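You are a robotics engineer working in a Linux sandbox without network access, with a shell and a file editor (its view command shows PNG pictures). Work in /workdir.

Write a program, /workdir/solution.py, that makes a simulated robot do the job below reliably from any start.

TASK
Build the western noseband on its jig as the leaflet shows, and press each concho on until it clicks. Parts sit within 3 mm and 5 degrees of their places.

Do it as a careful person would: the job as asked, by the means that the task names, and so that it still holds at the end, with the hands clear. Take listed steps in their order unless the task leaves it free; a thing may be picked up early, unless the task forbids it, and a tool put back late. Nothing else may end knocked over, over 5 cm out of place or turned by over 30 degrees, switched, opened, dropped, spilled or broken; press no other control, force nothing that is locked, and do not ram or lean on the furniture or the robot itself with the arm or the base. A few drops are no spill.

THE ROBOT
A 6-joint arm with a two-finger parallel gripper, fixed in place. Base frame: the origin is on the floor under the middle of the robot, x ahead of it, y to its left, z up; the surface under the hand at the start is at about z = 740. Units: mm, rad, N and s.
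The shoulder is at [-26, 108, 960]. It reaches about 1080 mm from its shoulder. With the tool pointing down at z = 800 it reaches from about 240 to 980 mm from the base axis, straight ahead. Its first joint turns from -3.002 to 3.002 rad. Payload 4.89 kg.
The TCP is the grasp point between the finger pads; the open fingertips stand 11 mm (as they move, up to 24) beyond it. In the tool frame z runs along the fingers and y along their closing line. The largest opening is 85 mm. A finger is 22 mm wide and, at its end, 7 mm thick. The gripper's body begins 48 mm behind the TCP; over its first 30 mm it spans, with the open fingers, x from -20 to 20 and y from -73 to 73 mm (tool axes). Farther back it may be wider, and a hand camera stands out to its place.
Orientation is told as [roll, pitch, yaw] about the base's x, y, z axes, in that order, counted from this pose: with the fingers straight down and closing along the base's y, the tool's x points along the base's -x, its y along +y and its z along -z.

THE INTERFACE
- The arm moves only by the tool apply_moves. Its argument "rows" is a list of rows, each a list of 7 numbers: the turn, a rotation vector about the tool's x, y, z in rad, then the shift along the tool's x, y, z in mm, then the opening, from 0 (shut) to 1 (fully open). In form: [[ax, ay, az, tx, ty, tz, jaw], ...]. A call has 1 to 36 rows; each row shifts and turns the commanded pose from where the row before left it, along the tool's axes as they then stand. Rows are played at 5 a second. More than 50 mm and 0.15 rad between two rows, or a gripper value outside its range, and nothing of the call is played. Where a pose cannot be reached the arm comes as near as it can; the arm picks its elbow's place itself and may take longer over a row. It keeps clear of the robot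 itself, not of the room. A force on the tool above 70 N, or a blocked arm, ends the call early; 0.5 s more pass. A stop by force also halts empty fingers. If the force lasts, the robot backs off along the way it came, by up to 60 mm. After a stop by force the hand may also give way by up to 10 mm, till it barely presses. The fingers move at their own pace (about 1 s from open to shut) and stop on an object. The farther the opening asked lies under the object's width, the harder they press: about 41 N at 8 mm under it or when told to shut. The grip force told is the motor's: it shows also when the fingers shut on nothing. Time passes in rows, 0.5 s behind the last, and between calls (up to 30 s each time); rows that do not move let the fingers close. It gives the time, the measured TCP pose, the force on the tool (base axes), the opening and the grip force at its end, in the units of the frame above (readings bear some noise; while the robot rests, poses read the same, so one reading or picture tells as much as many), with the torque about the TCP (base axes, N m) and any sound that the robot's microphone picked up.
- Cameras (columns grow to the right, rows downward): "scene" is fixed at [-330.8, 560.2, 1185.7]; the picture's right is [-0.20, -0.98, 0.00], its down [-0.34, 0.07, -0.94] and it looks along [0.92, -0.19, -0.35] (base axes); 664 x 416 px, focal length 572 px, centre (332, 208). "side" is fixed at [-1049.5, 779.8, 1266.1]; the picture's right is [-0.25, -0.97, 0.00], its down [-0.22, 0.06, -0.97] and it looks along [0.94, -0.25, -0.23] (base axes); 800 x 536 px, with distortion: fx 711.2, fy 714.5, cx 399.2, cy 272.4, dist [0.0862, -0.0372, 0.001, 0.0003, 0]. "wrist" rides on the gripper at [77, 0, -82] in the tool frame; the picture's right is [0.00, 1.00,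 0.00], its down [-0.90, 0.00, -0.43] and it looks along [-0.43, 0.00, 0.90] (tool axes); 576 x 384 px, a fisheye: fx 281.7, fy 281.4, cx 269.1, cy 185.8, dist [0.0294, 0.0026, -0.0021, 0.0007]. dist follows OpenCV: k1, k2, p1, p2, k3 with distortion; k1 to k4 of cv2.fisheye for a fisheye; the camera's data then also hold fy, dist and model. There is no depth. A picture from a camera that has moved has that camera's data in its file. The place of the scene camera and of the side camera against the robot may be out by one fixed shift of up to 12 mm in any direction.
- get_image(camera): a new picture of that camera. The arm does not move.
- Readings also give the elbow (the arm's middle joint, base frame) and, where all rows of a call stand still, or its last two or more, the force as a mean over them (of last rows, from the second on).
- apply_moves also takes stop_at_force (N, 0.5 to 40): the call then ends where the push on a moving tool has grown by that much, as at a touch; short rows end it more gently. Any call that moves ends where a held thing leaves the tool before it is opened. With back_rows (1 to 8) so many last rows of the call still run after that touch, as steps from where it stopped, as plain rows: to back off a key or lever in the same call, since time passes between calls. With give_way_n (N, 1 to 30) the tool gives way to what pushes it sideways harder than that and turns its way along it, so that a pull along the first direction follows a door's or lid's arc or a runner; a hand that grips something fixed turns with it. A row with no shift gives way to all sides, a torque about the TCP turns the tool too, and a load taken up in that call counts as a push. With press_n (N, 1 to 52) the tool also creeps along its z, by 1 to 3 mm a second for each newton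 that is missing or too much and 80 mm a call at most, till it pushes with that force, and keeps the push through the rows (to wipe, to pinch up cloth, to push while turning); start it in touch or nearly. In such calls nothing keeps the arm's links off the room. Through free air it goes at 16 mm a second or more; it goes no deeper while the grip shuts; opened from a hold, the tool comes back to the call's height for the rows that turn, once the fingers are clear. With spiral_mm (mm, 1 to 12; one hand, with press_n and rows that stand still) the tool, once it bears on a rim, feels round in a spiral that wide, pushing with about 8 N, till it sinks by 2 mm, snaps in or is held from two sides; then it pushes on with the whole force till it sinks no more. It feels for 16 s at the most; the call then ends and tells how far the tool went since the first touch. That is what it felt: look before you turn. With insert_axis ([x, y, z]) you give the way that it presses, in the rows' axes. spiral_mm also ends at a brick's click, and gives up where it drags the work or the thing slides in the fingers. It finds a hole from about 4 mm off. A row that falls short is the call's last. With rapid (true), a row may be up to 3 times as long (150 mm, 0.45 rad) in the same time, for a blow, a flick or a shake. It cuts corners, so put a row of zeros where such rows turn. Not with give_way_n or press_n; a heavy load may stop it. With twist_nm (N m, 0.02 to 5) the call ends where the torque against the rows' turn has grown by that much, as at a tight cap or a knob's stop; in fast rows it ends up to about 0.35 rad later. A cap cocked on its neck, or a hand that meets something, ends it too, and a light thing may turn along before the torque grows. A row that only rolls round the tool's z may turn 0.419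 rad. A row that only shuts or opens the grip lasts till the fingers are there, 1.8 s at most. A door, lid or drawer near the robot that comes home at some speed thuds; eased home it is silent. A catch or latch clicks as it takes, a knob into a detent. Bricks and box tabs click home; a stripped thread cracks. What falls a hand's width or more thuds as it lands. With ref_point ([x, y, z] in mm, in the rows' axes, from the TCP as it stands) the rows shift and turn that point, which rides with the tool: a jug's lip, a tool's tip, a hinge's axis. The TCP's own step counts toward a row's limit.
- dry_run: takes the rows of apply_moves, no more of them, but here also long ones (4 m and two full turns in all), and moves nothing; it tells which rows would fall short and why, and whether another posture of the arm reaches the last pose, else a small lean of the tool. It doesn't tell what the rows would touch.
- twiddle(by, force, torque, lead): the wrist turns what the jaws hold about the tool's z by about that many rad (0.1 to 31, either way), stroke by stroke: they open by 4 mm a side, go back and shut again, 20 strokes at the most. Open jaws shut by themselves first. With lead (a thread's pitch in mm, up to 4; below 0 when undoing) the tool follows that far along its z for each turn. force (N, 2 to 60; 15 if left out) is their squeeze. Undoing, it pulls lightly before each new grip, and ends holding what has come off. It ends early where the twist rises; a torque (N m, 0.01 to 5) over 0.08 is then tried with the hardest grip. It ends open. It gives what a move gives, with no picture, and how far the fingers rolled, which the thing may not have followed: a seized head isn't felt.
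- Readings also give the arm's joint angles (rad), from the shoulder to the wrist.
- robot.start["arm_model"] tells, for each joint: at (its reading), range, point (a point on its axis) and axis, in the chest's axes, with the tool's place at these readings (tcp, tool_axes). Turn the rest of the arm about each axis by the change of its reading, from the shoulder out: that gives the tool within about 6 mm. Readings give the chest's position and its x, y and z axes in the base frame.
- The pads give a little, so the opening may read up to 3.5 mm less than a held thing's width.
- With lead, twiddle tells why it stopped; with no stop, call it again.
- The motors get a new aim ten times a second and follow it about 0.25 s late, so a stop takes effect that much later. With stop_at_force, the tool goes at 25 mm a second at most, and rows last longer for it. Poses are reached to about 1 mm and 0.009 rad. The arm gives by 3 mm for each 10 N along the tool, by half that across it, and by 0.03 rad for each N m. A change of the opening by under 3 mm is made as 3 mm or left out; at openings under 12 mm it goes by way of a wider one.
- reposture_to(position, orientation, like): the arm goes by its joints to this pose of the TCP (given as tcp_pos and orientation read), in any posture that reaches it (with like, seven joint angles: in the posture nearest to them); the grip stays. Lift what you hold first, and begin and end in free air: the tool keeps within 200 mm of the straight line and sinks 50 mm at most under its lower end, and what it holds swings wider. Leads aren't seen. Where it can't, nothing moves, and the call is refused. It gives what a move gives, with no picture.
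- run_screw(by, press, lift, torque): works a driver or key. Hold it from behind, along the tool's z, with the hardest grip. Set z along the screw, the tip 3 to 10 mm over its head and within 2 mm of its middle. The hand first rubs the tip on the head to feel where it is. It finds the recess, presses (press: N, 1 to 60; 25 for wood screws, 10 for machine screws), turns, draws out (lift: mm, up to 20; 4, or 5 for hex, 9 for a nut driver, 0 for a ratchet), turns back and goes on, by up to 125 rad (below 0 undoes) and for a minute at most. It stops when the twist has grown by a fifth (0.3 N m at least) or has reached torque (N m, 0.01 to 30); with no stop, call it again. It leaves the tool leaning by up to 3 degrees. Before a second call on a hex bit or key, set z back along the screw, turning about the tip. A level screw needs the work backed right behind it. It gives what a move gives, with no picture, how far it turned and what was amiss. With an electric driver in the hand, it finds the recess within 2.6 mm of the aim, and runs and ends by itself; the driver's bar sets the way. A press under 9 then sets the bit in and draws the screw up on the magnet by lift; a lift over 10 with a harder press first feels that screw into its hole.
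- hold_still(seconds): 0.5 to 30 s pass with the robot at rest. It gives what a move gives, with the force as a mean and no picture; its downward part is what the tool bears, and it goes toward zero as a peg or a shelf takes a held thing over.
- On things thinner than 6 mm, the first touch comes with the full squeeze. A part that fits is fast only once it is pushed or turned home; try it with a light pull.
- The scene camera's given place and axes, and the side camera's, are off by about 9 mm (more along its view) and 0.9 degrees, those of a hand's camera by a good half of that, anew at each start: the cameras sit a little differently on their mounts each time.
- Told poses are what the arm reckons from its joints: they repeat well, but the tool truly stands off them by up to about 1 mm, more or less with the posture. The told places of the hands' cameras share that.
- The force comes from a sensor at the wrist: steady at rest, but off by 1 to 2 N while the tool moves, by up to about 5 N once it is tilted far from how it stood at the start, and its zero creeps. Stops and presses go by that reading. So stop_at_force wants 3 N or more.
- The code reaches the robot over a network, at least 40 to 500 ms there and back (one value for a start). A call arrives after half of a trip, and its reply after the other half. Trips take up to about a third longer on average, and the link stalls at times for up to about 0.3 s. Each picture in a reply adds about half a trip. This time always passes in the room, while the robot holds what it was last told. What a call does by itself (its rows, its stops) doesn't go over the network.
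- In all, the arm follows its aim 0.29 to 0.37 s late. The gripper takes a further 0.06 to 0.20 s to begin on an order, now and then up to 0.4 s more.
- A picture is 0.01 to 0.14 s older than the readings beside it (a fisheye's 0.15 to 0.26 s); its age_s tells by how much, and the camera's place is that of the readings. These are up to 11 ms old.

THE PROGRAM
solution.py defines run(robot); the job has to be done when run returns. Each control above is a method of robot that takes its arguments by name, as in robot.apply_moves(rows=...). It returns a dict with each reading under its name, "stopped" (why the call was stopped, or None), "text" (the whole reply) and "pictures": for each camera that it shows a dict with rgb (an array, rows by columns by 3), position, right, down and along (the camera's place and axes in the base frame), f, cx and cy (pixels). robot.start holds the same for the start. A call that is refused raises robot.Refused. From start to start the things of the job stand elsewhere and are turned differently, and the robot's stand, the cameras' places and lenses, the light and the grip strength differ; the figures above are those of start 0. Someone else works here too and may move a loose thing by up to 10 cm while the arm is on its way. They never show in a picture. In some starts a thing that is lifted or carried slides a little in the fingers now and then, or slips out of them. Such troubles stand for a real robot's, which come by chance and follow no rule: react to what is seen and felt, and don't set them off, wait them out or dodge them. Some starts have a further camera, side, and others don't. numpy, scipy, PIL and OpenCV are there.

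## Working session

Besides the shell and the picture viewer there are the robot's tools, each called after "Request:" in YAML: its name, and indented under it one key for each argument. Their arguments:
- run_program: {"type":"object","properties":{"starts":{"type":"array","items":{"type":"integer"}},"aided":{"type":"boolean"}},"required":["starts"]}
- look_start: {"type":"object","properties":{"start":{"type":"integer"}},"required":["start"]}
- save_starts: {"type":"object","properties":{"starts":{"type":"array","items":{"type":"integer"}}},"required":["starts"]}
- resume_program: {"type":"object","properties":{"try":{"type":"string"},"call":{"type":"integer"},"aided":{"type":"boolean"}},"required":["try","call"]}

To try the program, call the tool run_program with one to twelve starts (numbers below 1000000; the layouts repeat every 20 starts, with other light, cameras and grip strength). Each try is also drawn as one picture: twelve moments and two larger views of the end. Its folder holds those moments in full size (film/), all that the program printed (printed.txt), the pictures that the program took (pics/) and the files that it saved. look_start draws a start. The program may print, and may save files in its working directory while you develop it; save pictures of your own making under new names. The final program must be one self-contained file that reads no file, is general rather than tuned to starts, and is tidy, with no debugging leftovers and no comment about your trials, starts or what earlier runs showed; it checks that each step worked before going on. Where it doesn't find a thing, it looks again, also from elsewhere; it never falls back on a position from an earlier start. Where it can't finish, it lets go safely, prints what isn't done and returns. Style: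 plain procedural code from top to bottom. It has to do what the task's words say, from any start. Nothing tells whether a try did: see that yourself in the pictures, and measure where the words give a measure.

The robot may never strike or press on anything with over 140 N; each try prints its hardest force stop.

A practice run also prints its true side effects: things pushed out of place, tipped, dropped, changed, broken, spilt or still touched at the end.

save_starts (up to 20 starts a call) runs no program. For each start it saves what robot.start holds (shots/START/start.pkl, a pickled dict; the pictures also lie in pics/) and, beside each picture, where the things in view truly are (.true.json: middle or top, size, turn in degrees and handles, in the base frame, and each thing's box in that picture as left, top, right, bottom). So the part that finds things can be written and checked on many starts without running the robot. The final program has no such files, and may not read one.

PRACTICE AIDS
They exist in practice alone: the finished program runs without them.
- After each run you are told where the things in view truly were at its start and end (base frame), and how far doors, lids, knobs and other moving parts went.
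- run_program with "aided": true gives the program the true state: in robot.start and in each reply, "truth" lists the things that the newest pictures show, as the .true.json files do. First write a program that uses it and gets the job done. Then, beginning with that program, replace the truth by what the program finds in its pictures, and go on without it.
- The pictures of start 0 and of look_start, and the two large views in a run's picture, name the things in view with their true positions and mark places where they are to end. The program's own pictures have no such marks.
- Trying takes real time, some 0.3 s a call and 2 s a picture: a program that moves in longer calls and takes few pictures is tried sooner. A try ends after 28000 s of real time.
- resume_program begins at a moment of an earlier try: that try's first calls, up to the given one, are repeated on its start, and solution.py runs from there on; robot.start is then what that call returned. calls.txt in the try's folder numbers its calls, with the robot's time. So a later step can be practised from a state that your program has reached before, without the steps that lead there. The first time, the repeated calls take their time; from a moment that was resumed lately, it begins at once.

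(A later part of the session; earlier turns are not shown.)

Request:
run_program:
  starts: [248,249,250,251,252,253,254,255,256,257,258,259]

```text
start 248: the program ran to its end; ended at 1284 s after 625 calls; force stops 0; side effects: none; picture: runs/064_start248/film.png
truly, at the start (base frame, mm): noseband jig middle [661.0, 483.0, 750.0], turned 46.0 degrees; rivet post middle [260.0, 624.0, 745.0], turned -47.0 degrees; rivet post middle [201.0, 691.0, 750.0], turned 57.0 degrees; rivet post middle [285.0, 708.0, 759.0], turned -153.0 degrees; rivet post middle [288.0, 605.0, 750.0], turned 52.0 degrees; rivet post middle [394.0, 541.0, 759.0], turned 23.0 degrees; black backing strap middle [483.0, 801.0, 760.0], turned -45.0 degrees; tan stitched strap middle [917.0, 335.0, 760.0], turned -43.0 degrees; turquoise diamond middle [858.0, 273.0, 759.0], turned -43.0 degrees; black rosette middle [357.0, 805.0, 759.0], turned -45.0 degrees; black rosette middle [787.0, 340.0, 759.0], turned -43.0 degrees; red rosette middle [422.0, 740.0, 759.0], turned -45.0 degrees; red rosette middle [929.0, 205.0, 759.0], turned -43.0 degrees; natural rosette middle [487.0, 675.0, 759.0], turned -45.0 degrees; dee clip middle [330.0, 722.0, 761.0], turned -45.0 degrees; dee clip middle [408.0, 644.0, 761.0], turned -45.0 degrees
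truly, at the end (base frame, mm): noseband jig middle [661.0, 483.0, 750.0], turned 46.0 degrees; rivet post middle [662.0, 483.0, 767.0], turned -144.0 degrees; rivet post middle [584.0, 403.0, 767.0], turned 16.0 degrees; rivet post middle [620.0, 440.0, 767.0], turned 172.0 degrees; rivet post middle [704.0, 526.0, 767.0], turned 23.0 degrees; rivet post middle [740.0, 563.0, 767.0], turned 5.0 degrees; black backing strap middle [662.0, 483.0, 762.0], turned -134.0 degrees; tan stitched strap middle [662.0, 483.0, 765.0], turned 46.0 degrees; turquoise diamond middle [662.0, 483.0, 768.0], turned 45.0 degrees; black rosette middle [703.0, 526.0, 768.0], turned -53.0 degrees; black rosette middle [620.0, 440.0, 768.0], turned -15.0 degrees; red rosette middle [620.0, 440.0, 771.0], turned -73.0 degrees; red rosette middle [704.0, 526.0, 771.0], turned 7.0 degrees; natural rosette middle [661.0, 483.0, 771.0], turned -53.0 degrees; dee clip middle [573.0, 392.0, 770.0], turned -133.0 degrees; dee clip middle [750.0, 575.0, 770.0], turned 47.0 degrees
The noseband is complete.

start 249: the program ran to its end; ended at 1223 s after 606 calls; force stops 0; side effects: none; picture: runs/064_start249/film.png
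truly, at the start (base frame, mm): noseband jig middle [640.0, 456.0, 750.0], turned -45.0 degrees; rivet post middle [325.0, 518.0, 759.0], turned 156.0 degrees; rivet post middle [272.0, 583.0, 759.0], turned 70.0 degrees; rivet post middle [262.0, 677.0, 759.0], turned 112.0 degrees; rivet post middle [383.0, 503.0, 759.0], turned -150.0 degrees; rivet post middle [358.0, 605.0, 759.0], turned 114.0 degrees; black backing strap middle [483.0, 730.0, 760.0], turned -45.0 degrees; tan stitched strap middle [919.0, 263.0, 760.0], turned -47.0 degrees; turquoise diamond middle [856.0, 205.0, 759.0], turned -47.0 degrees; black rosette middle [357.0, 735.0, 759.0], turned -45.0 degrees; black rosette middle [789.0, 277.0, 759.0], turned -47.0 degrees; red rosette middle [422.0, 670.0, 759.0], turned -45.0 degrees; red rosette middle [922.0, 133.0, 759.0], turned -47.0 degrees; natural rosette middle [487.0, 605.0, 759.0], turned -45.0 degrees; dee clip middle [330.0, 651.0, 761.0], turned -45.0 degrees; dee clip middle [408.0, 573.0, 761.0], turned -45.0 degrees
truly, at the end (base frame, mm): noseband jig middle [640.0, 456.0, 750.0], turned -45.0 degrees; rivet post middle [683.0, 414.0, 767.0], turned 126.0 degrees; rivet post middle [598.0, 499.0, 767.0], turned 44.0 degrees; rivet post middle [561.0, 536.0, 767.0], turned 85.0 degrees; rivet post middle [720.0, 377.0, 767.0], turned -178.0 degrees; rivet post middle [640.0, 456.0, 767.0], turned 165.0 degrees; black backing strap middle [640.0, 457.0, 762.0], turned -45.0 degrees; tan stitched strap middle [640.0, 456.0, 765.0], turned -45.0 degrees; turquoise diamond middle [640.0, 456.0, 768.0], turned 134.0 degrees; black rosette middle [683.0, 414.0, 768.0], turned -143.0 degrees; black rosette middle [598.0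, 499.0, 768.0], turned -126.0 degrees; red rosette middle [598.0, 499.0, 771.0], turned -145.0 degrees; red rosette middle [684.0, 414.0, 771.0], turned -84.0 degrees; natural rosette middle [640.0, 456.0, 771.0], turned -125.0 degrees; dee clip middle [550.0, 547.0, 770.0], turned 135.0 degrees; dee clip middle [730.0, 367.0, 770.0], turned -45.0 degrees
post: the fingers missed the part
The noseband is complete.

start 250: the program ran to its end; ended at 1120 s after 610 calls; force stops 0; side effects: none; picture: runs/064_start250/film.png
truly, at the start (base frame, mm): noseband jig middle [607.0, 366.0, 750.0], turned -132.0 degrees; rivet post middle [270.0, 569.0, 759.0], turned -167.0 degrees; rivet post middle [348.0, 406.0, 752.0], turned 164.0 degrees; rivet post middle [361.0, 530.0, 759.0], turned 13.0 degrees; rivet post middle [411.0, 446.0, 759.0], turned 61.0 degrees; rivet post middle [316.0, 438.0, 750.0], turned 85.0 degrees; black backing strap middle [483.0, 660.0, 760.0], turned -45.0 degrees; tan stitched strap middle [883.0, 239.0, 760.0], turned -43.0 degrees; turquoise diamond middle [824.0, 176.0, 759.0], turned -43.0 degrees; black rosette middle [357.0, 664.0, 759.0], turned -45.0 degrees; black rosette middle [753.0, 243.0, 759.0], turned -43.0 degrees; red rosette middle [422.0, 599.0, 759.0], turned -45.0 degrees; red rosette middle [896.0, 109.0, 759.0], turned -43.0 degrees; natural rosette middle [487.0, 534.0, 759.0], turned -45.0 degrees; dee clip middle [330.0, 580.0, 761.0], turned -45.0 degrees; dee clip middle [408.0, 503.0, 761.0], turned -45.0 degrees
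truly, at the end (base frame, mm): noseband jig middle [607.0, 366.0, 750.0], turned -132.0 degrees; rivet post middle [684.0, 448.0, 767.0], turned 156.0 degrees; rivet post middle [568.0, 321.0, 767.0], turned 49.0 degrees; rivet post middle [649.0, 410.0, 767.0], turned -12.0 degrees; rivet post middle [533.0, 283.0, 767.0], turned 40.0 degrees; rivet post middle [608.0, 366.0, 767.0], turned 59.0 degrees; black backing strap middle [608.0, 365.0, 762.0], turned -133.0 degrees; tan stitched strap middle [608.0, 366.0, 765.0], turned -133.0 degrees; turquoise diamond middle [608.0, 366.0, 768.0], turned -133.0 degrees; black rosette middle [568.0, 321.0, 768.0], turned -51.0 degrees; black rosette middle [649.0, 410.0, 768.0], turned -13.0 degrees; red rosette middle [648.0, 410.0, 771.0], turned -51.0 degrees; red rosette middle [568.0, 321.0, 771.0], turned 9.0 degrees; natural rosette middle [608.0, 366.0, 771.0], turned -33.0 degrees; dee clip middle [693.0, 460.0, 770.0], turned 48.0 degrees; dee clip middle [522.0, 272.0, 770.0], turned -133.0 degrees
The noseband is complete.

start 251: the program ran to its end; ended at 1021 s after 647 calls; force stops 0; side effects: none; picture: runs/064_start251/film.png
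truly, at the start (base frame, mm): noseband jig middle [605.0, 350.0, 750.0], turned -45.0 degrees; rivet post middle [212.0, 467.0, 750.0], turned -65.0 degrees; rivet post middle [257.0, 427.0, 752.0], turned -115.0 degrees; rivet post middle [312.0, 473.0, 759.0], turned -9.0 degrees; rivet post middle [191.0, 515.0, 759.0], turned 115.0 degrees; rivet post middle [290.0, 396.0, 750.0], turned -171.0 degrees; black backing strap middle [448.0, 624.0, 760.0], turned -45.0 degrees; tan stitched strap middle [870.0, 164.0, 760.0], turned -45.0 degrees; turquoise diamond middle [809.0, 103.0, 759.0], turned -45.0 degrees; black rosette middle [322.0, 629.0, 759.0], turned -45.0 degrees; black rosette middle [740.0, 173.0, 759.0], turned -45.0 degrees; red rosette middle [387.0, 564.0, 759.0], turned -45.0 degrees; red rosette middle [878.0, 34.0, 759.0], turned -45.0 degrees; natural rosette middle [452.0, 499.0, 759.0], turned -45.0 degrees; dee clip middle [295.0, 545.0, 761.0], turned -45.0 degrees; dee clip middle [373.0, 467.0, 761.0], turned -45.0 degrees
truly, at the end (base frame, mm): noseband jig middle [605.0, 350.0, 750.0], turned -45.0 degrees; rivet post middle [563.0, 392.0, 767.0], turned -101.0 degrees; rivet post middle [605.0, 350.0, 767.0], turned 124.0 degrees; rivet post middle [648.0, 308.0, 767.0], turned -41.0 degrees; rivet post middle [526.0, 429.0, 767.0], turned 80.0 degrees; rivet post middle [684.0, 271.0, 767.0], turned 146.0 degrees; black backing strap middle [605.0, 350.0, 762.0], turned -45.0 degrees; tan stitched strap middle [606.0, 350.0, 765.0], turned -45.0 degrees; turquoise diamond middle [606.0, 350.0, 768.0], turned 135.0 degrees; black rosette middle [563.0, 392.0, 768.0], turned -145.0 degrees; black rosette middle [648.0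, 308.0, 768.0], turned -85.0 degrees; red rosette middle [563.0, 392.0, 771.0], turned -145.0 degrees; red rosette middle [647.0, 308.0, 771.0], turned -84.0 degrees; natural rosette middle [605.0, 350.0, 771.0], turned -145.0 degrees; dee clip middle [695.0, 260.0, 770.0], turned -47.0 degrees; dee clip middle [515.0, 440.0, 770.0], turned 136.0 degrees
The noseband is complete.

start 252: the program ran to its end; ended at 1336 s after 687 calls; force stops 0; side effects: none; picture: runs/064_start252/film.png
truly, at the start (base frame, mm): noseband jig middle [553.0, 499.0, 750.0], turned -125.0 degrees; rivet post middle [139.0, 673.0, 745.0], turned -49.0 degrees; rivet post middle [219.0, 638.0, 759.0], turned 51.0 degrees; rivet post middle [373.0, 588.0, 759.0], turned -161.0 degrees; rivet post middle [218.0, 709.0, 759.0], turned -53.0 degrees; rivet post middle [234.0, 580.0, 745.0], turned -165.0 degrees; black backing strap middle [412.0, 801.0, 760.0], turned -45.0 degrees; tan stitched strap middle [841.0, 337.0, 760.0], turned -47.0 degrees; turquoise diamond middle [777.0, 279.0, 759.0], turned -47.0 degrees; black rosette middle [286.0, 805.0, 759.0], turned -45.0 degrees; black rosette middle [711.0, 351.0, 759.0], turned -47.0 degrees; red rosette middle [351.0, 740.0, 759.0], turned -45.0 degrees; red rosette middle [844.0, 207.0, 759.0], turned -47.0 degrees; natural rosette middle [416.0, 675.0, 759.0], turned -45.0 degrees; dee clip middle [260.0, 722.0, 761.0], turned -45.0 degrees; dee clip middle [337.0, 644.0, 761.0], turned -45.0 degrees
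truly, at the end (base frame, mm): noseband jig middle [553.0, 499.0, 750.0], turned -125.0 degrees; rivet post middle [618.0, 591.0, 767.0], turned -135.0 degrees; rivet post middle [554.0, 499.0, 767.0], turned 8.0 degrees; rivet post middle [490.0, 408.0, 767.0], turned -179.0 degrees; rivet post middle [588.0, 549.0, 767.0], turned -84.0 degrees; rivet post middle [519.0, 450.0, 767.0], turned -46.0 degrees; black backing strap middle [553.0, 500.0, 762.0], turned -125.0 degrees; tan stitched strap middle [553.0, 500.0, 765.0], turned -125.0 degrees; turquoise diamond middle [554.0, 500.0, 768.0], turned -124.0 degrees; black rosette middle [519.0, 450.0, 768.0], turned -45.0 degrees; black rosette middle [588.0, 549.0, 768.0], turned -26.0 degrees; red rosette middle [519.0, 450.0, 771.0], turned -44.0 degrees; red rosette middle [588.0, 549.0, 771.0], turned -26.0 degrees; natural rosette middle [554.0, 500.0, 771.0], turned -44.0 degrees; dee clip middle [627.0, 603.0, 770.0], turned 54.0 degrees; dee clip middle [481.0, 395.0, 770.0], turned -125.0 degrees
post: the part slipped out of the fingers
post: the part slipped out of the fingers
black rosette: the part slipped out of the fingers
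The noseband is complete.

start 253: the program ran to its end; ended at 1423 s after 754 calls; force stops 0; side effects: none; picture: runs/064_start253/film.png
truly, at the start (base frame, mm): noseband jig middle [543.0, 371.0, 750.0], turned -133.0 degrees; rivet post middle [161.0, 617.0, 759.0], turned 104.0 degrees; rivet post middle [233.0, 477.0, 759.0], turned -115.0 degrees; rivet post middle [166.0, 509.0, 745.0], turned 124.0 degrees; rivet post middle [141.0, 539.0, 750.0], turned -178.0 degrees; rivet post middle [194.0, 578.0, 759.0], turned -91.0 degrees; black backing strap middle [377.0, 695.0, 760.0], turned -45.0 degrees; tan stitched strap middle [778.0, 258.0, 760.0], turned -47.0 degrees; turquoise diamond middle [715.0, 199.0, 759.0], turned -47.0 degrees; black rosette middle [251.0, 699.0, 759.0], turned -45.0 degrees; black rosette middle [648.0, 270.0, 759.0], turned -47.0 degrees; red rosette middle [316.0, 634.0, 759.0], turned -45.0 degrees; red rosette middle [782.0, 127.0, 759.0], turned -47.0 degrees; natural rosette middle [381.0, 569.0, 759.0], turned -45.0 degrees; dee clip middle [224.0, 616.0, 761.0], turned -45.0 degrees; dee clip middle [302.0, 538.0, 761.0], turned -45.0 degrees
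truly, at the end (base frame, mm): noseband jig middle [543.0, 371.0, 750.0], turned -133.0 degrees; rivet post middle [620.0, 453.0, 767.0], turned 62.0 degrees; rivet post middle [467.0, 288.0, 767.0], turned -149.0 degrees; rivet post middle [543.0, 370.0, 767.0], turned 58.0 degrees; rivet post middle [585.0, 414.0, 767.0], turned 139.0 degrees; rivet post middle [503.0, 327.0, 767.0], turned -132.0 degrees; black backing strap middle [544.0, 370.0, 762.0], turned -133.0 degrees; tan stitched strap middle [544.0, 371.0, 765.0], turned -133.0 degrees; turquoise diamond middle [544.0, 371.0, 768.0], turned -133.0 degrees; black rosette middle [503.0, 327.0, 768.0], turned -72.0 degrees; black rosette middle [585.0, 415.0, 768.0], turned -35.0 degrees; red rosette middle [585.0, 414.0, 771.0], turned -52.0 degrees; red rosette middle [503.0, 326.0, 771.0], turned 5.0 degrees; natural rosette middle [544.0, 370.0, 771.0], turned -52.0 degrees; dee clip middle [631.0, 463.0, 770.0], turned 47.0 degrees; dee clip middle [457.0, 277.0, 770.0], turned -133.0 degrees
brass concho: the part slipped out of the fingers
brass concho: something is in the way of the fingers
brass concho: something is in the way of the fingers
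The noseband is complete.

start 254: the program ran to its end; ended at 1187 s after 650 calls; force stops 0; side effects: none; picture: runs/064_start254/film.png
truly, at the start (base frame, mm): noseband jig middle [569.0, 456.0, 750.0], turned -45.0 degrees; rivet post middle [202.0, 694.0, 759.0], turned 152.0 degrees; rivet post middle [185.0, 619.0, 759.0], turned -9.0 degrees; rivet post middle [284.0, 598.0, 759.0], turned -106.0 degrees; rivet post middle [213.0, 538.0, 750.0], turned -33.0 degrees; rivet post middle [327.0, 513.0, 759.0], turned -157.0 degrees; black backing strap middle [412.0, 730.0, 760.0], turned -45.0 degrees; tan stitched strap middle [859.0, 266.0, 760.0], turned -47.0 degrees; turquoise diamond middle [795.0, 208.0, 759.0], turned -47.0 degrees; black rosette middle [286.0, 735.0, 759.0], turned -45.0 degrees; black rosette middle [729.0, 280.0, 759.0], turned -47.0 degrees; red rosette middle [351.0, 670.0, 759.0], turned -45.0 degrees; red rosette middle [862.0, 135.0, 759.0], turned -47.0 degrees; natural rosette middle [416.0, 605.0, 759.0], turned -45.0 degrees; dee clip middle [260.0, 651.0, 761.0], turned -45.0 degrees; dee clip middle [337.0, 573.0, 761.0], turned -45.0 degrees
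truly, at the end (base frame, mm): noseband jig middle [569.0, 456.0, 750.0], turned -45.0 degrees; rivet post middle [527.0, 499.0, 767.0], turned 122.0 degrees; rivet post middle [490.0, 536.0, 767.0], turned -34.0 degrees; rivet post middle [613.0, 414.0, 767.0], turned -145.0 degrees; rivet post middle [570.0, 456.0, 767.0], turned -62.0 degrees; rivet post middle [649.0, 377.0, 767.0], turned 169.0 degrees; black backing strap middle [569.0, 456.0, 762.0], turned -45.0 degrees; tan stitched strap middle [570.0, 457.0, 765.0], turned -45.0 degrees; turquoise diamond middle [570.0, 457.0, 768.0], turned -45.0 degrees; black rosette middle [613.0, 414.0, 768.0], turned -144.0 degrees; black rosette middle [527.0, 499.0, 768.0], turned -125.0 degrees; red rosette middle [527.0, 499.0, 771.0], turned 16.0 degrees; red rosette middle [612.0, 414.0, 771.0], turned -84.0 degrees; natural rosette middle [570.0, 456.0, 771.0], turned -144.0 degrees; dee clip middle [661.0, 367.0, 770.0], turned -44.0 degrees; dee clip middle [479.0, 547.0, 770.0], turned 135.0 degrees
diamond: the part slipped out of the fingers
diamond: the fingers missed the part
The noseband is complete.

start 255: the program ran to its end; ended at 1108 s after 642 calls; force stops 0; side effects: none; picture: runs/064_start255/film.png
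truly, at the start (base frame, mm): noseband jig middle [564.0, 404.0, 750.0], turned -135.0 degrees; rivet post middle [153.0, 711.0, 759.0], turned 115.0 degrees; rivet post middle [95.0, 659.0, 752.0], turned -43.0 degrees; rivet post middle [245.0, 566.0, 759.0], turned -125.0 degrees; rivet post middle [336.0, 535.0, 759.0], turned 127.0 degrees; rivet post middle [247.0, 629.0, 759.0], turned 26.0 degrees; black backing strap middle [377.0, 766.0, 760.0], turned -45.0 degrees; tan stitched strap middle [806.0, 307.0, 760.0], turned -45.0 degrees; turquoise diamond middle [746.0, 246.0, 759.0], turned -45.0 degrees; black rosette middle [251.0, 770.0, 759.0], turned -45.0 degrees; black rosette middle [676.0, 315.0, 759.0], turned -45.0 degrees; red rosette middle [316.0, 705.0, 759.0], turned -45.0 degrees; red rosette middle [815.0, 177.0, 759.0], turned -45.0 degrees; natural rosette middle [381.0, 640.0, 759.0], turned -45.0 degrees; dee clip middle [224.0, 686.0, 761.0], turned -45.0 degrees; dee clip middle [302.0, 609.0, 761.0], turned -45.0 degrees
truly, at the end (base frame, mm): noseband jig middle [564.0, 404.0, 750.0], turned -135.0 degrees; rivet post middle [607.0, 446.0, 767.0], turned 72.0 degrees; rivet post middle [644.0, 483.0, 767.0], turned -145.0 degrees; rivet post middle [522.0, 361.0, 767.0], turned -153.0 degrees; rivet post middle [484.0, 324.0, 767.0], turned 101.0 degrees; rivet post middle [564.0, 404.0, 767.0], turned -10.0 degrees; black backing strap middle [565.0, 403.0, 762.0], turned 45.0 degrees; tan stitched strap middle [564.0, 404.0, 765.0], turned 45.0 degrees; turquoise diamond middle [564.0, 404.0, 768.0], turned 45.0 degrees; black rosette middle [521.0, 362.0, 768.0], turned -96.0 degrees; black rosette middle [607.0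, 446.0, 768.0], turned -36.0 degrees; red rosette middle [522.0, 362.0, 771.0], turned -74.0 degrees; red rosette middle [607.0, 446.0, 771.0], turned 6.0 degrees; natural rosette middle [564.0, 404.0, 771.0], turned -54.0 degrees; dee clip middle [473.0, 314.0, 770.0], turned -135.0 degrees; dee clip middle [654.0, 494.0, 770.0], turned 46.0 degrees
post: the part slipped out of the fingers
black rosette: the part slipped out of the fingers
The noseband is complete.

start 256: the program ran to its end; ended at 1277 s after 790 calls; force stops 0; side effects: none; picture: runs/064_start256/film.png
truly, at the start (base frame, mm): noseband jig middle [675.0, 491.0, 750.0], turned -45.0 degrees; rivet post middle [273.0, 608.0, 745.0], turned -49.0 degrees; rivet post middle [304.0, 714.0, 759.0], turned -111.0 degrees; rivet post middle [417.0, 482.0, 750.0], turned 129.0 degrees; rivet post middle [319.0, 648.0, 759.0], turned -15.0 degrees; rivet post middle [346.0, 598.0, 759.0], turned -55.0 degrees; black backing strap middle [518.0, 766.0, 760.0], turned -45.0 degrees; tan stitched strap middle [950.0, 310.0, 760.0], turned -46.0 degrees; turquoise diamond middle [888.0, 250.0, 759.0], turned -46.0 degrees; black rosette middle [392.0, 770.0, 759.0], turned -45.0 degrees; black rosette middle [820.0, 321.0, 759.0], turned -46.0 degrees; red rosette middle [458.0, 705.0, 759.0], turned -45.0 degrees; red rosette middle [956.0, 179.0, 759.0], turned -46.0 degrees; natural rosette middle [523.0, 640.0, 759.0], turned -45.0 degrees; dee clip middle [366.0, 686.0, 761.0], turned -45.0 degrees; dee clip middle [443.0, 609.0, 761.0], turned -45.0 degrees
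truly, at the end (base frame, mm): noseband jig middle [675.0, 491.0, 750.0], turned -45.0 degrees; rivet post middle [755.0, 412.0, 767.0], turned -147.0 degrees; rivet post middle [596.0, 571.0, 767.0], turned -147.0 degrees; rivet post middle [718.0, 449.0, 767.0], turned 110.0 degrees; rivet post middle [676.0, 491.0, 767.0], turned -42.0 degrees; rivet post middle [634.0, 534.0, 767.0], turned -77.0 degrees; black backing strap middle [676.0, 492.0, 762.0], turned -45.0 degrees; tan stitched strap middle [675.0, 491.0, 765.0], turned -45.0 degrees; turquoise diamond middle [676.0, 491.0, 768.0], turned 134.0 degrees; black rosette middle [718.0, 449.0, 768.0], turned -144.0 degrees; black rosette middle [633.0, 534.0, 768.0], turned -126.0 degrees; red rosette middle [634.0, 534.0, 771.0], turned -144.0 degrees; red rosette middle [719.0, 449.0, 771.0], turned -84.0 degrees; natural rosette middle [676.0, 491.0, 771.0], turned -125.0 degrees; dee clip middle [766.0, 402.0, 770.0], turned -45.0 degrees; dee clip middle [586.0, 582.0, 770.0], turned 134.0 degrees
post: the part slipped out of the fingers
post: the part slipped out of the fingers
post: the part slipped out of the fingers
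dee clip: the fingers missed the part
The noseband is complete.

start 257: the program ran to its end; ended at 938 s after 596 calls; force stops 0; side effects: none; picture: runs/064_start257/film.png
truly, at the start (base frame, mm): noseband jig middle [499.0, 527.0, 750.0], turned -45.0 degrees; rivet post middle [139.0, 698.0, 759.0], turned 66.0 degrees; rivet post middle [139.0, 642.0, 759.0], turned -121.0 degrees; rivet post middle [89.0, 687.0, 759.0], turned -13.0 degrees; rivet post middle [221.0, 627.0, 759.0], turned 145.0 degrees; rivet post middle [162.0, 593.0, 750.0], turned -29.0 degrees; black backing strap middle [342.0, 801.0, 760.0], turned -45.0 degrees; tan stitched strap middle [779.0, 334.0, 760.0], turned -47.0 degrees; turquoise diamond middle [717.0, 275.0, 759.0], turned -47.0 degrees; black rosette middle [216.0, 805.0, 759.0], turned -45.0 degrees; black rosette middle [650.0, 346.0, 759.0], turned -47.0 degrees; red rosette middle [281.0, 740.0, 759.0], turned -45.0 degrees; red rosette middle [784.0, 203.0, 759.0], turned -47.0 degrees; natural rosette middle [346.0, 675.0, 759.0], turned -45.0 degrees; dee clip middle [189.0, 722.0, 761.0], turned -45.0 degrees; dee clip middle [267.0, 644.0, 761.0], turned -45.0 degrees
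truly, at the end (base frame, mm): noseband jig middle [499.0, 527.0, 750.0], turned -45.0 degrees; rivet post middle [456.0, 570.0, 767.0], turned 39.0 degrees; rivet post middle [499.0, 527.0, 767.0], turned -153.0 degrees; rivet post middle [419.0, 607.0, 767.0], turned -40.0 degrees; rivet post middle [578.0, 447.0, 767.0], turned 110.0 degrees; rivet post middle [541.0, 485.0, 767.0], turned -63.0 degrees; black backing strap middle [499.0, 527.0, 762.0], turned -45.0 degrees; tan stitched strap middle [499.0, 527.0, 765.0], turned -45.0 degrees; turquoise diamond middle [498.0, 527.0, 768.0], turned -45.0 degrees; black rosette middle [540.0, 485.0, 768.0], turned 14.0 degrees; black rosette middle [456.0, 570.0, 768.0], turned 54.0 degrees; red rosette middle [541.0, 485.0, 771.0], turned 17.0 degrees; red rosette middle [455.0, 570.0, 771.0], turned 54.0 degrees; natural rosette middle [498.0, 527.0, 771.0], turned 36.0 degrees; dee clip middle [588.0, 437.0, 770.0], turned -47.0 degrees; dee clip middle [408.0, 617.0, 770.0], turned 136.0 degrees
The noseband is complete.

start 258: the program ran to its end; ended at 1054 s after 652 calls; force stops 0; side effects: none; picture: runs/064_start258/film.png
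truly, at the start (base frame, mm): noseband jig middle [605.0, 421.0, 750.0], turned -45.0 degrees; rivet post middle [167.0, 590.0, 750.0], turned 27.0 degrees; rivet post middle [366.0, 439.0, 759.0], turned 159.0 degrees; rivet post middle [326.0, 532.0, 759.0], turned -122.0 degrees; rivet post middle [216.0, 522.0, 745.0], turned 142.0 degrees; rivet post middle [357.0, 477.0, 759.0], turned 118.0 degrees; black backing strap middle [448.0, 695.0, 760.0], turned -45.0 degrees; tan stitched strap middle [879.0, 264.0, 760.0], turned -45.0 degrees; turquoise diamond middle [818.0, 203.0, 759.0], turned -45.0 degrees; black rosette middle [322.0, 699.0, 759.0], turned -45.0 degrees; black rosette middle [749.0, 272.0, 759.0], turned -45.0 degrees; red rosette middle [387.0, 634.0, 759.0], turned -45.0 degrees; red rosette middle [887.0, 134.0, 759.0], turned -45.0 degrees; natural rosette middle [452.0, 569.0, 759.0], turned -45.0 degrees; dee clip middle [295.0, 616.0, 761.0], turned -45.0 degrees; dee clip middle [373.0, 538.0, 761.0], turned -45.0 degrees
truly, at the end (base frame, mm): noseband jig middle [605.0, 421.0, 750.0], turned -45.0 degrees; rivet post middle [525.0, 500.0, 767.0], turned -5.0 degrees; rivet post middle [684.0, 342.0, 767.0], turned 133.0 degrees; rivet post middle [605.0, 420.0, 767.0], turned -147.0 degrees; rivet post middle [562.0, 463.0, 767.0], turned -1.0 degrees; rivet post middle [648.0, 378.0, 767.0], turned 93.0 degrees; black backing strap middle [605.0, 421.0, 762.0], turned -45.0 degrees; tan stitched strap middle [605.0, 421.0, 765.0], turned -45.0 degrees; turquoise diamond middle [605.0, 420.0, 768.0], turned -44.0 degrees; black rosette middle [647.0, 378.0, 768.0], turned -144.0 degrees; black rosette middle [562.0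, 463.0, 768.0], turned -126.0 degrees; red rosette middle [647.0, 378.0, 771.0], turned -144.0 degrees; red rosette middle [562.0, 463.0, 771.0], turned -106.0 degrees; natural rosette middle [605.0, 421.0, 771.0], turned -164.0 degrees; dee clip middle [695.0, 331.0, 770.0], turned -45.0 degrees; dee clip middle [514.0, 511.0, 770.0], turned 135.0 degrees
diamond: the part slipped out of the fingers
diamond: something is in the way of the fingers
red rosette: the part slipped out of the fingers
The noseband is complete.

start 259: the program ran to its end; ended at 941 s after 577 calls; force stops 0; side effects: none; picture: runs/064_start259/film.png
truly, at the start (base frame, mm): noseband jig middle [605.0, 421.0, 750.0], turned -45.0 degrees; rivet post middle [308.0, 553.0, 759.0], turned -140.0 degrees; rivet post middle [248.0, 547.0, 759.0], turned 41.0 degrees; rivet post middle [179.0, 580.0, 750.0], turned -31.0 degrees; rivet post middle [313.0, 462.0, 759.0], turned -152.0 degrees; rivet post middle [349.0, 443.0, 759.0], turned 161.0 degrees; black backing strap middle [448.0, 695.0, 760.0], turned -45.0 degrees; tan stitched strap middle [881.0, 244.0, 760.0], turned -46.0 degrees; turquoise diamond middle [820.0, 184.0, 759.0], turned -46.0 degrees; black rosette middle [322.0, 699.0, 759.0], turned -45.0 degrees; black rosette middle [751.0, 254.0, 759.0], turned -46.0 degrees; red rosette middle [387.0, 634.0, 759.0], turned -45.0 degrees; red rosette middle [888.0, 113.0, 759.0], turned -46.0 degrees; natural rosette middle [452.0, 569.0, 759.0], turned -45.0 degrees; dee clip middle [295.0, 616.0, 761.0], turned -45.0 degrees; dee clip middle [373.0, 538.0, 761.0], turned -45.0 degrees
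truly, at the end (base frame, mm): noseband jig middle [605.0, 421.0, 750.0], turned -45.0 degrees; rivet post middle [606.0, 421.0, 767.0], turned -169.0 degrees; rivet post middle [562.0, 463.0, 767.0], turned 12.0 degrees; rivet post middle [526.0, 500.0, 767.0], turned -60.0 degrees; rivet post middle [648.0, 378.0, 767.0], turned 180.0 degrees; rivet post middle [685.0, 342.0, 767.0], turned 131.0 degrees; black backing strap middle [605.0, 421.0, 762.0], turned -45.0 degrees; tan stitched strap middle [605.0, 421.0, 765.0], turned -45.0 degrees; turquoise diamond middle [605.0, 421.0, 768.0], turned 135.0 degrees; black rosette middle [648.0, 378.0, 768.0], turned -144.0 degrees; black rosette middle [562.0, 463.0, 768.0], turned -104.0 degrees; red rosette middle [562.0, 463.0, 771.0], turned -144.0 degrees; red rosette middle [647.0, 378.0, 771.0], turned -84.0 degrees; natural rosette middle [605.0, 421.0, 771.0], turned -144.0 degrees; dee clip middle [515.0, 511.0, 770.0], turned 135.0 degrees; dee clip middle [695.0, 331.0, 770.0], turned -46.0 degrees
The noseband is complete.
```

```bash
cd /workdir; cat endshots2.py; python3 endshots2.py v/out.png runs/064_start*
```

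```text
import sys, glob
from PIL import Image, ImageDraw
runs = sys.argv[2:]
W, H = 400, 220
sheet = Image.new('RGB', (W*4, H*((len(runs)+1)//2)))
for r, run in enumerate(runs):
    pics = sorted(glob.glob(run + '/pics/*wrist.png'), key=lambda p: int(p.split('/')[-1].split('_')[0]))[-4::2]
    for c, p in enumerate(pics):
        im = Image.open(p).convert('RGB').crop((0, 30, 576, 347)).resize((W, H), Image.LANCZOS)
        ImageDraw.Draw(im).text((4, 4), run.split('/')[-1], fill=(255, 255, 0))
        sheet.paste(im, ((r % 2*2 + c)*W, r//2*H))
sheet.save(sys.argv[1])
```

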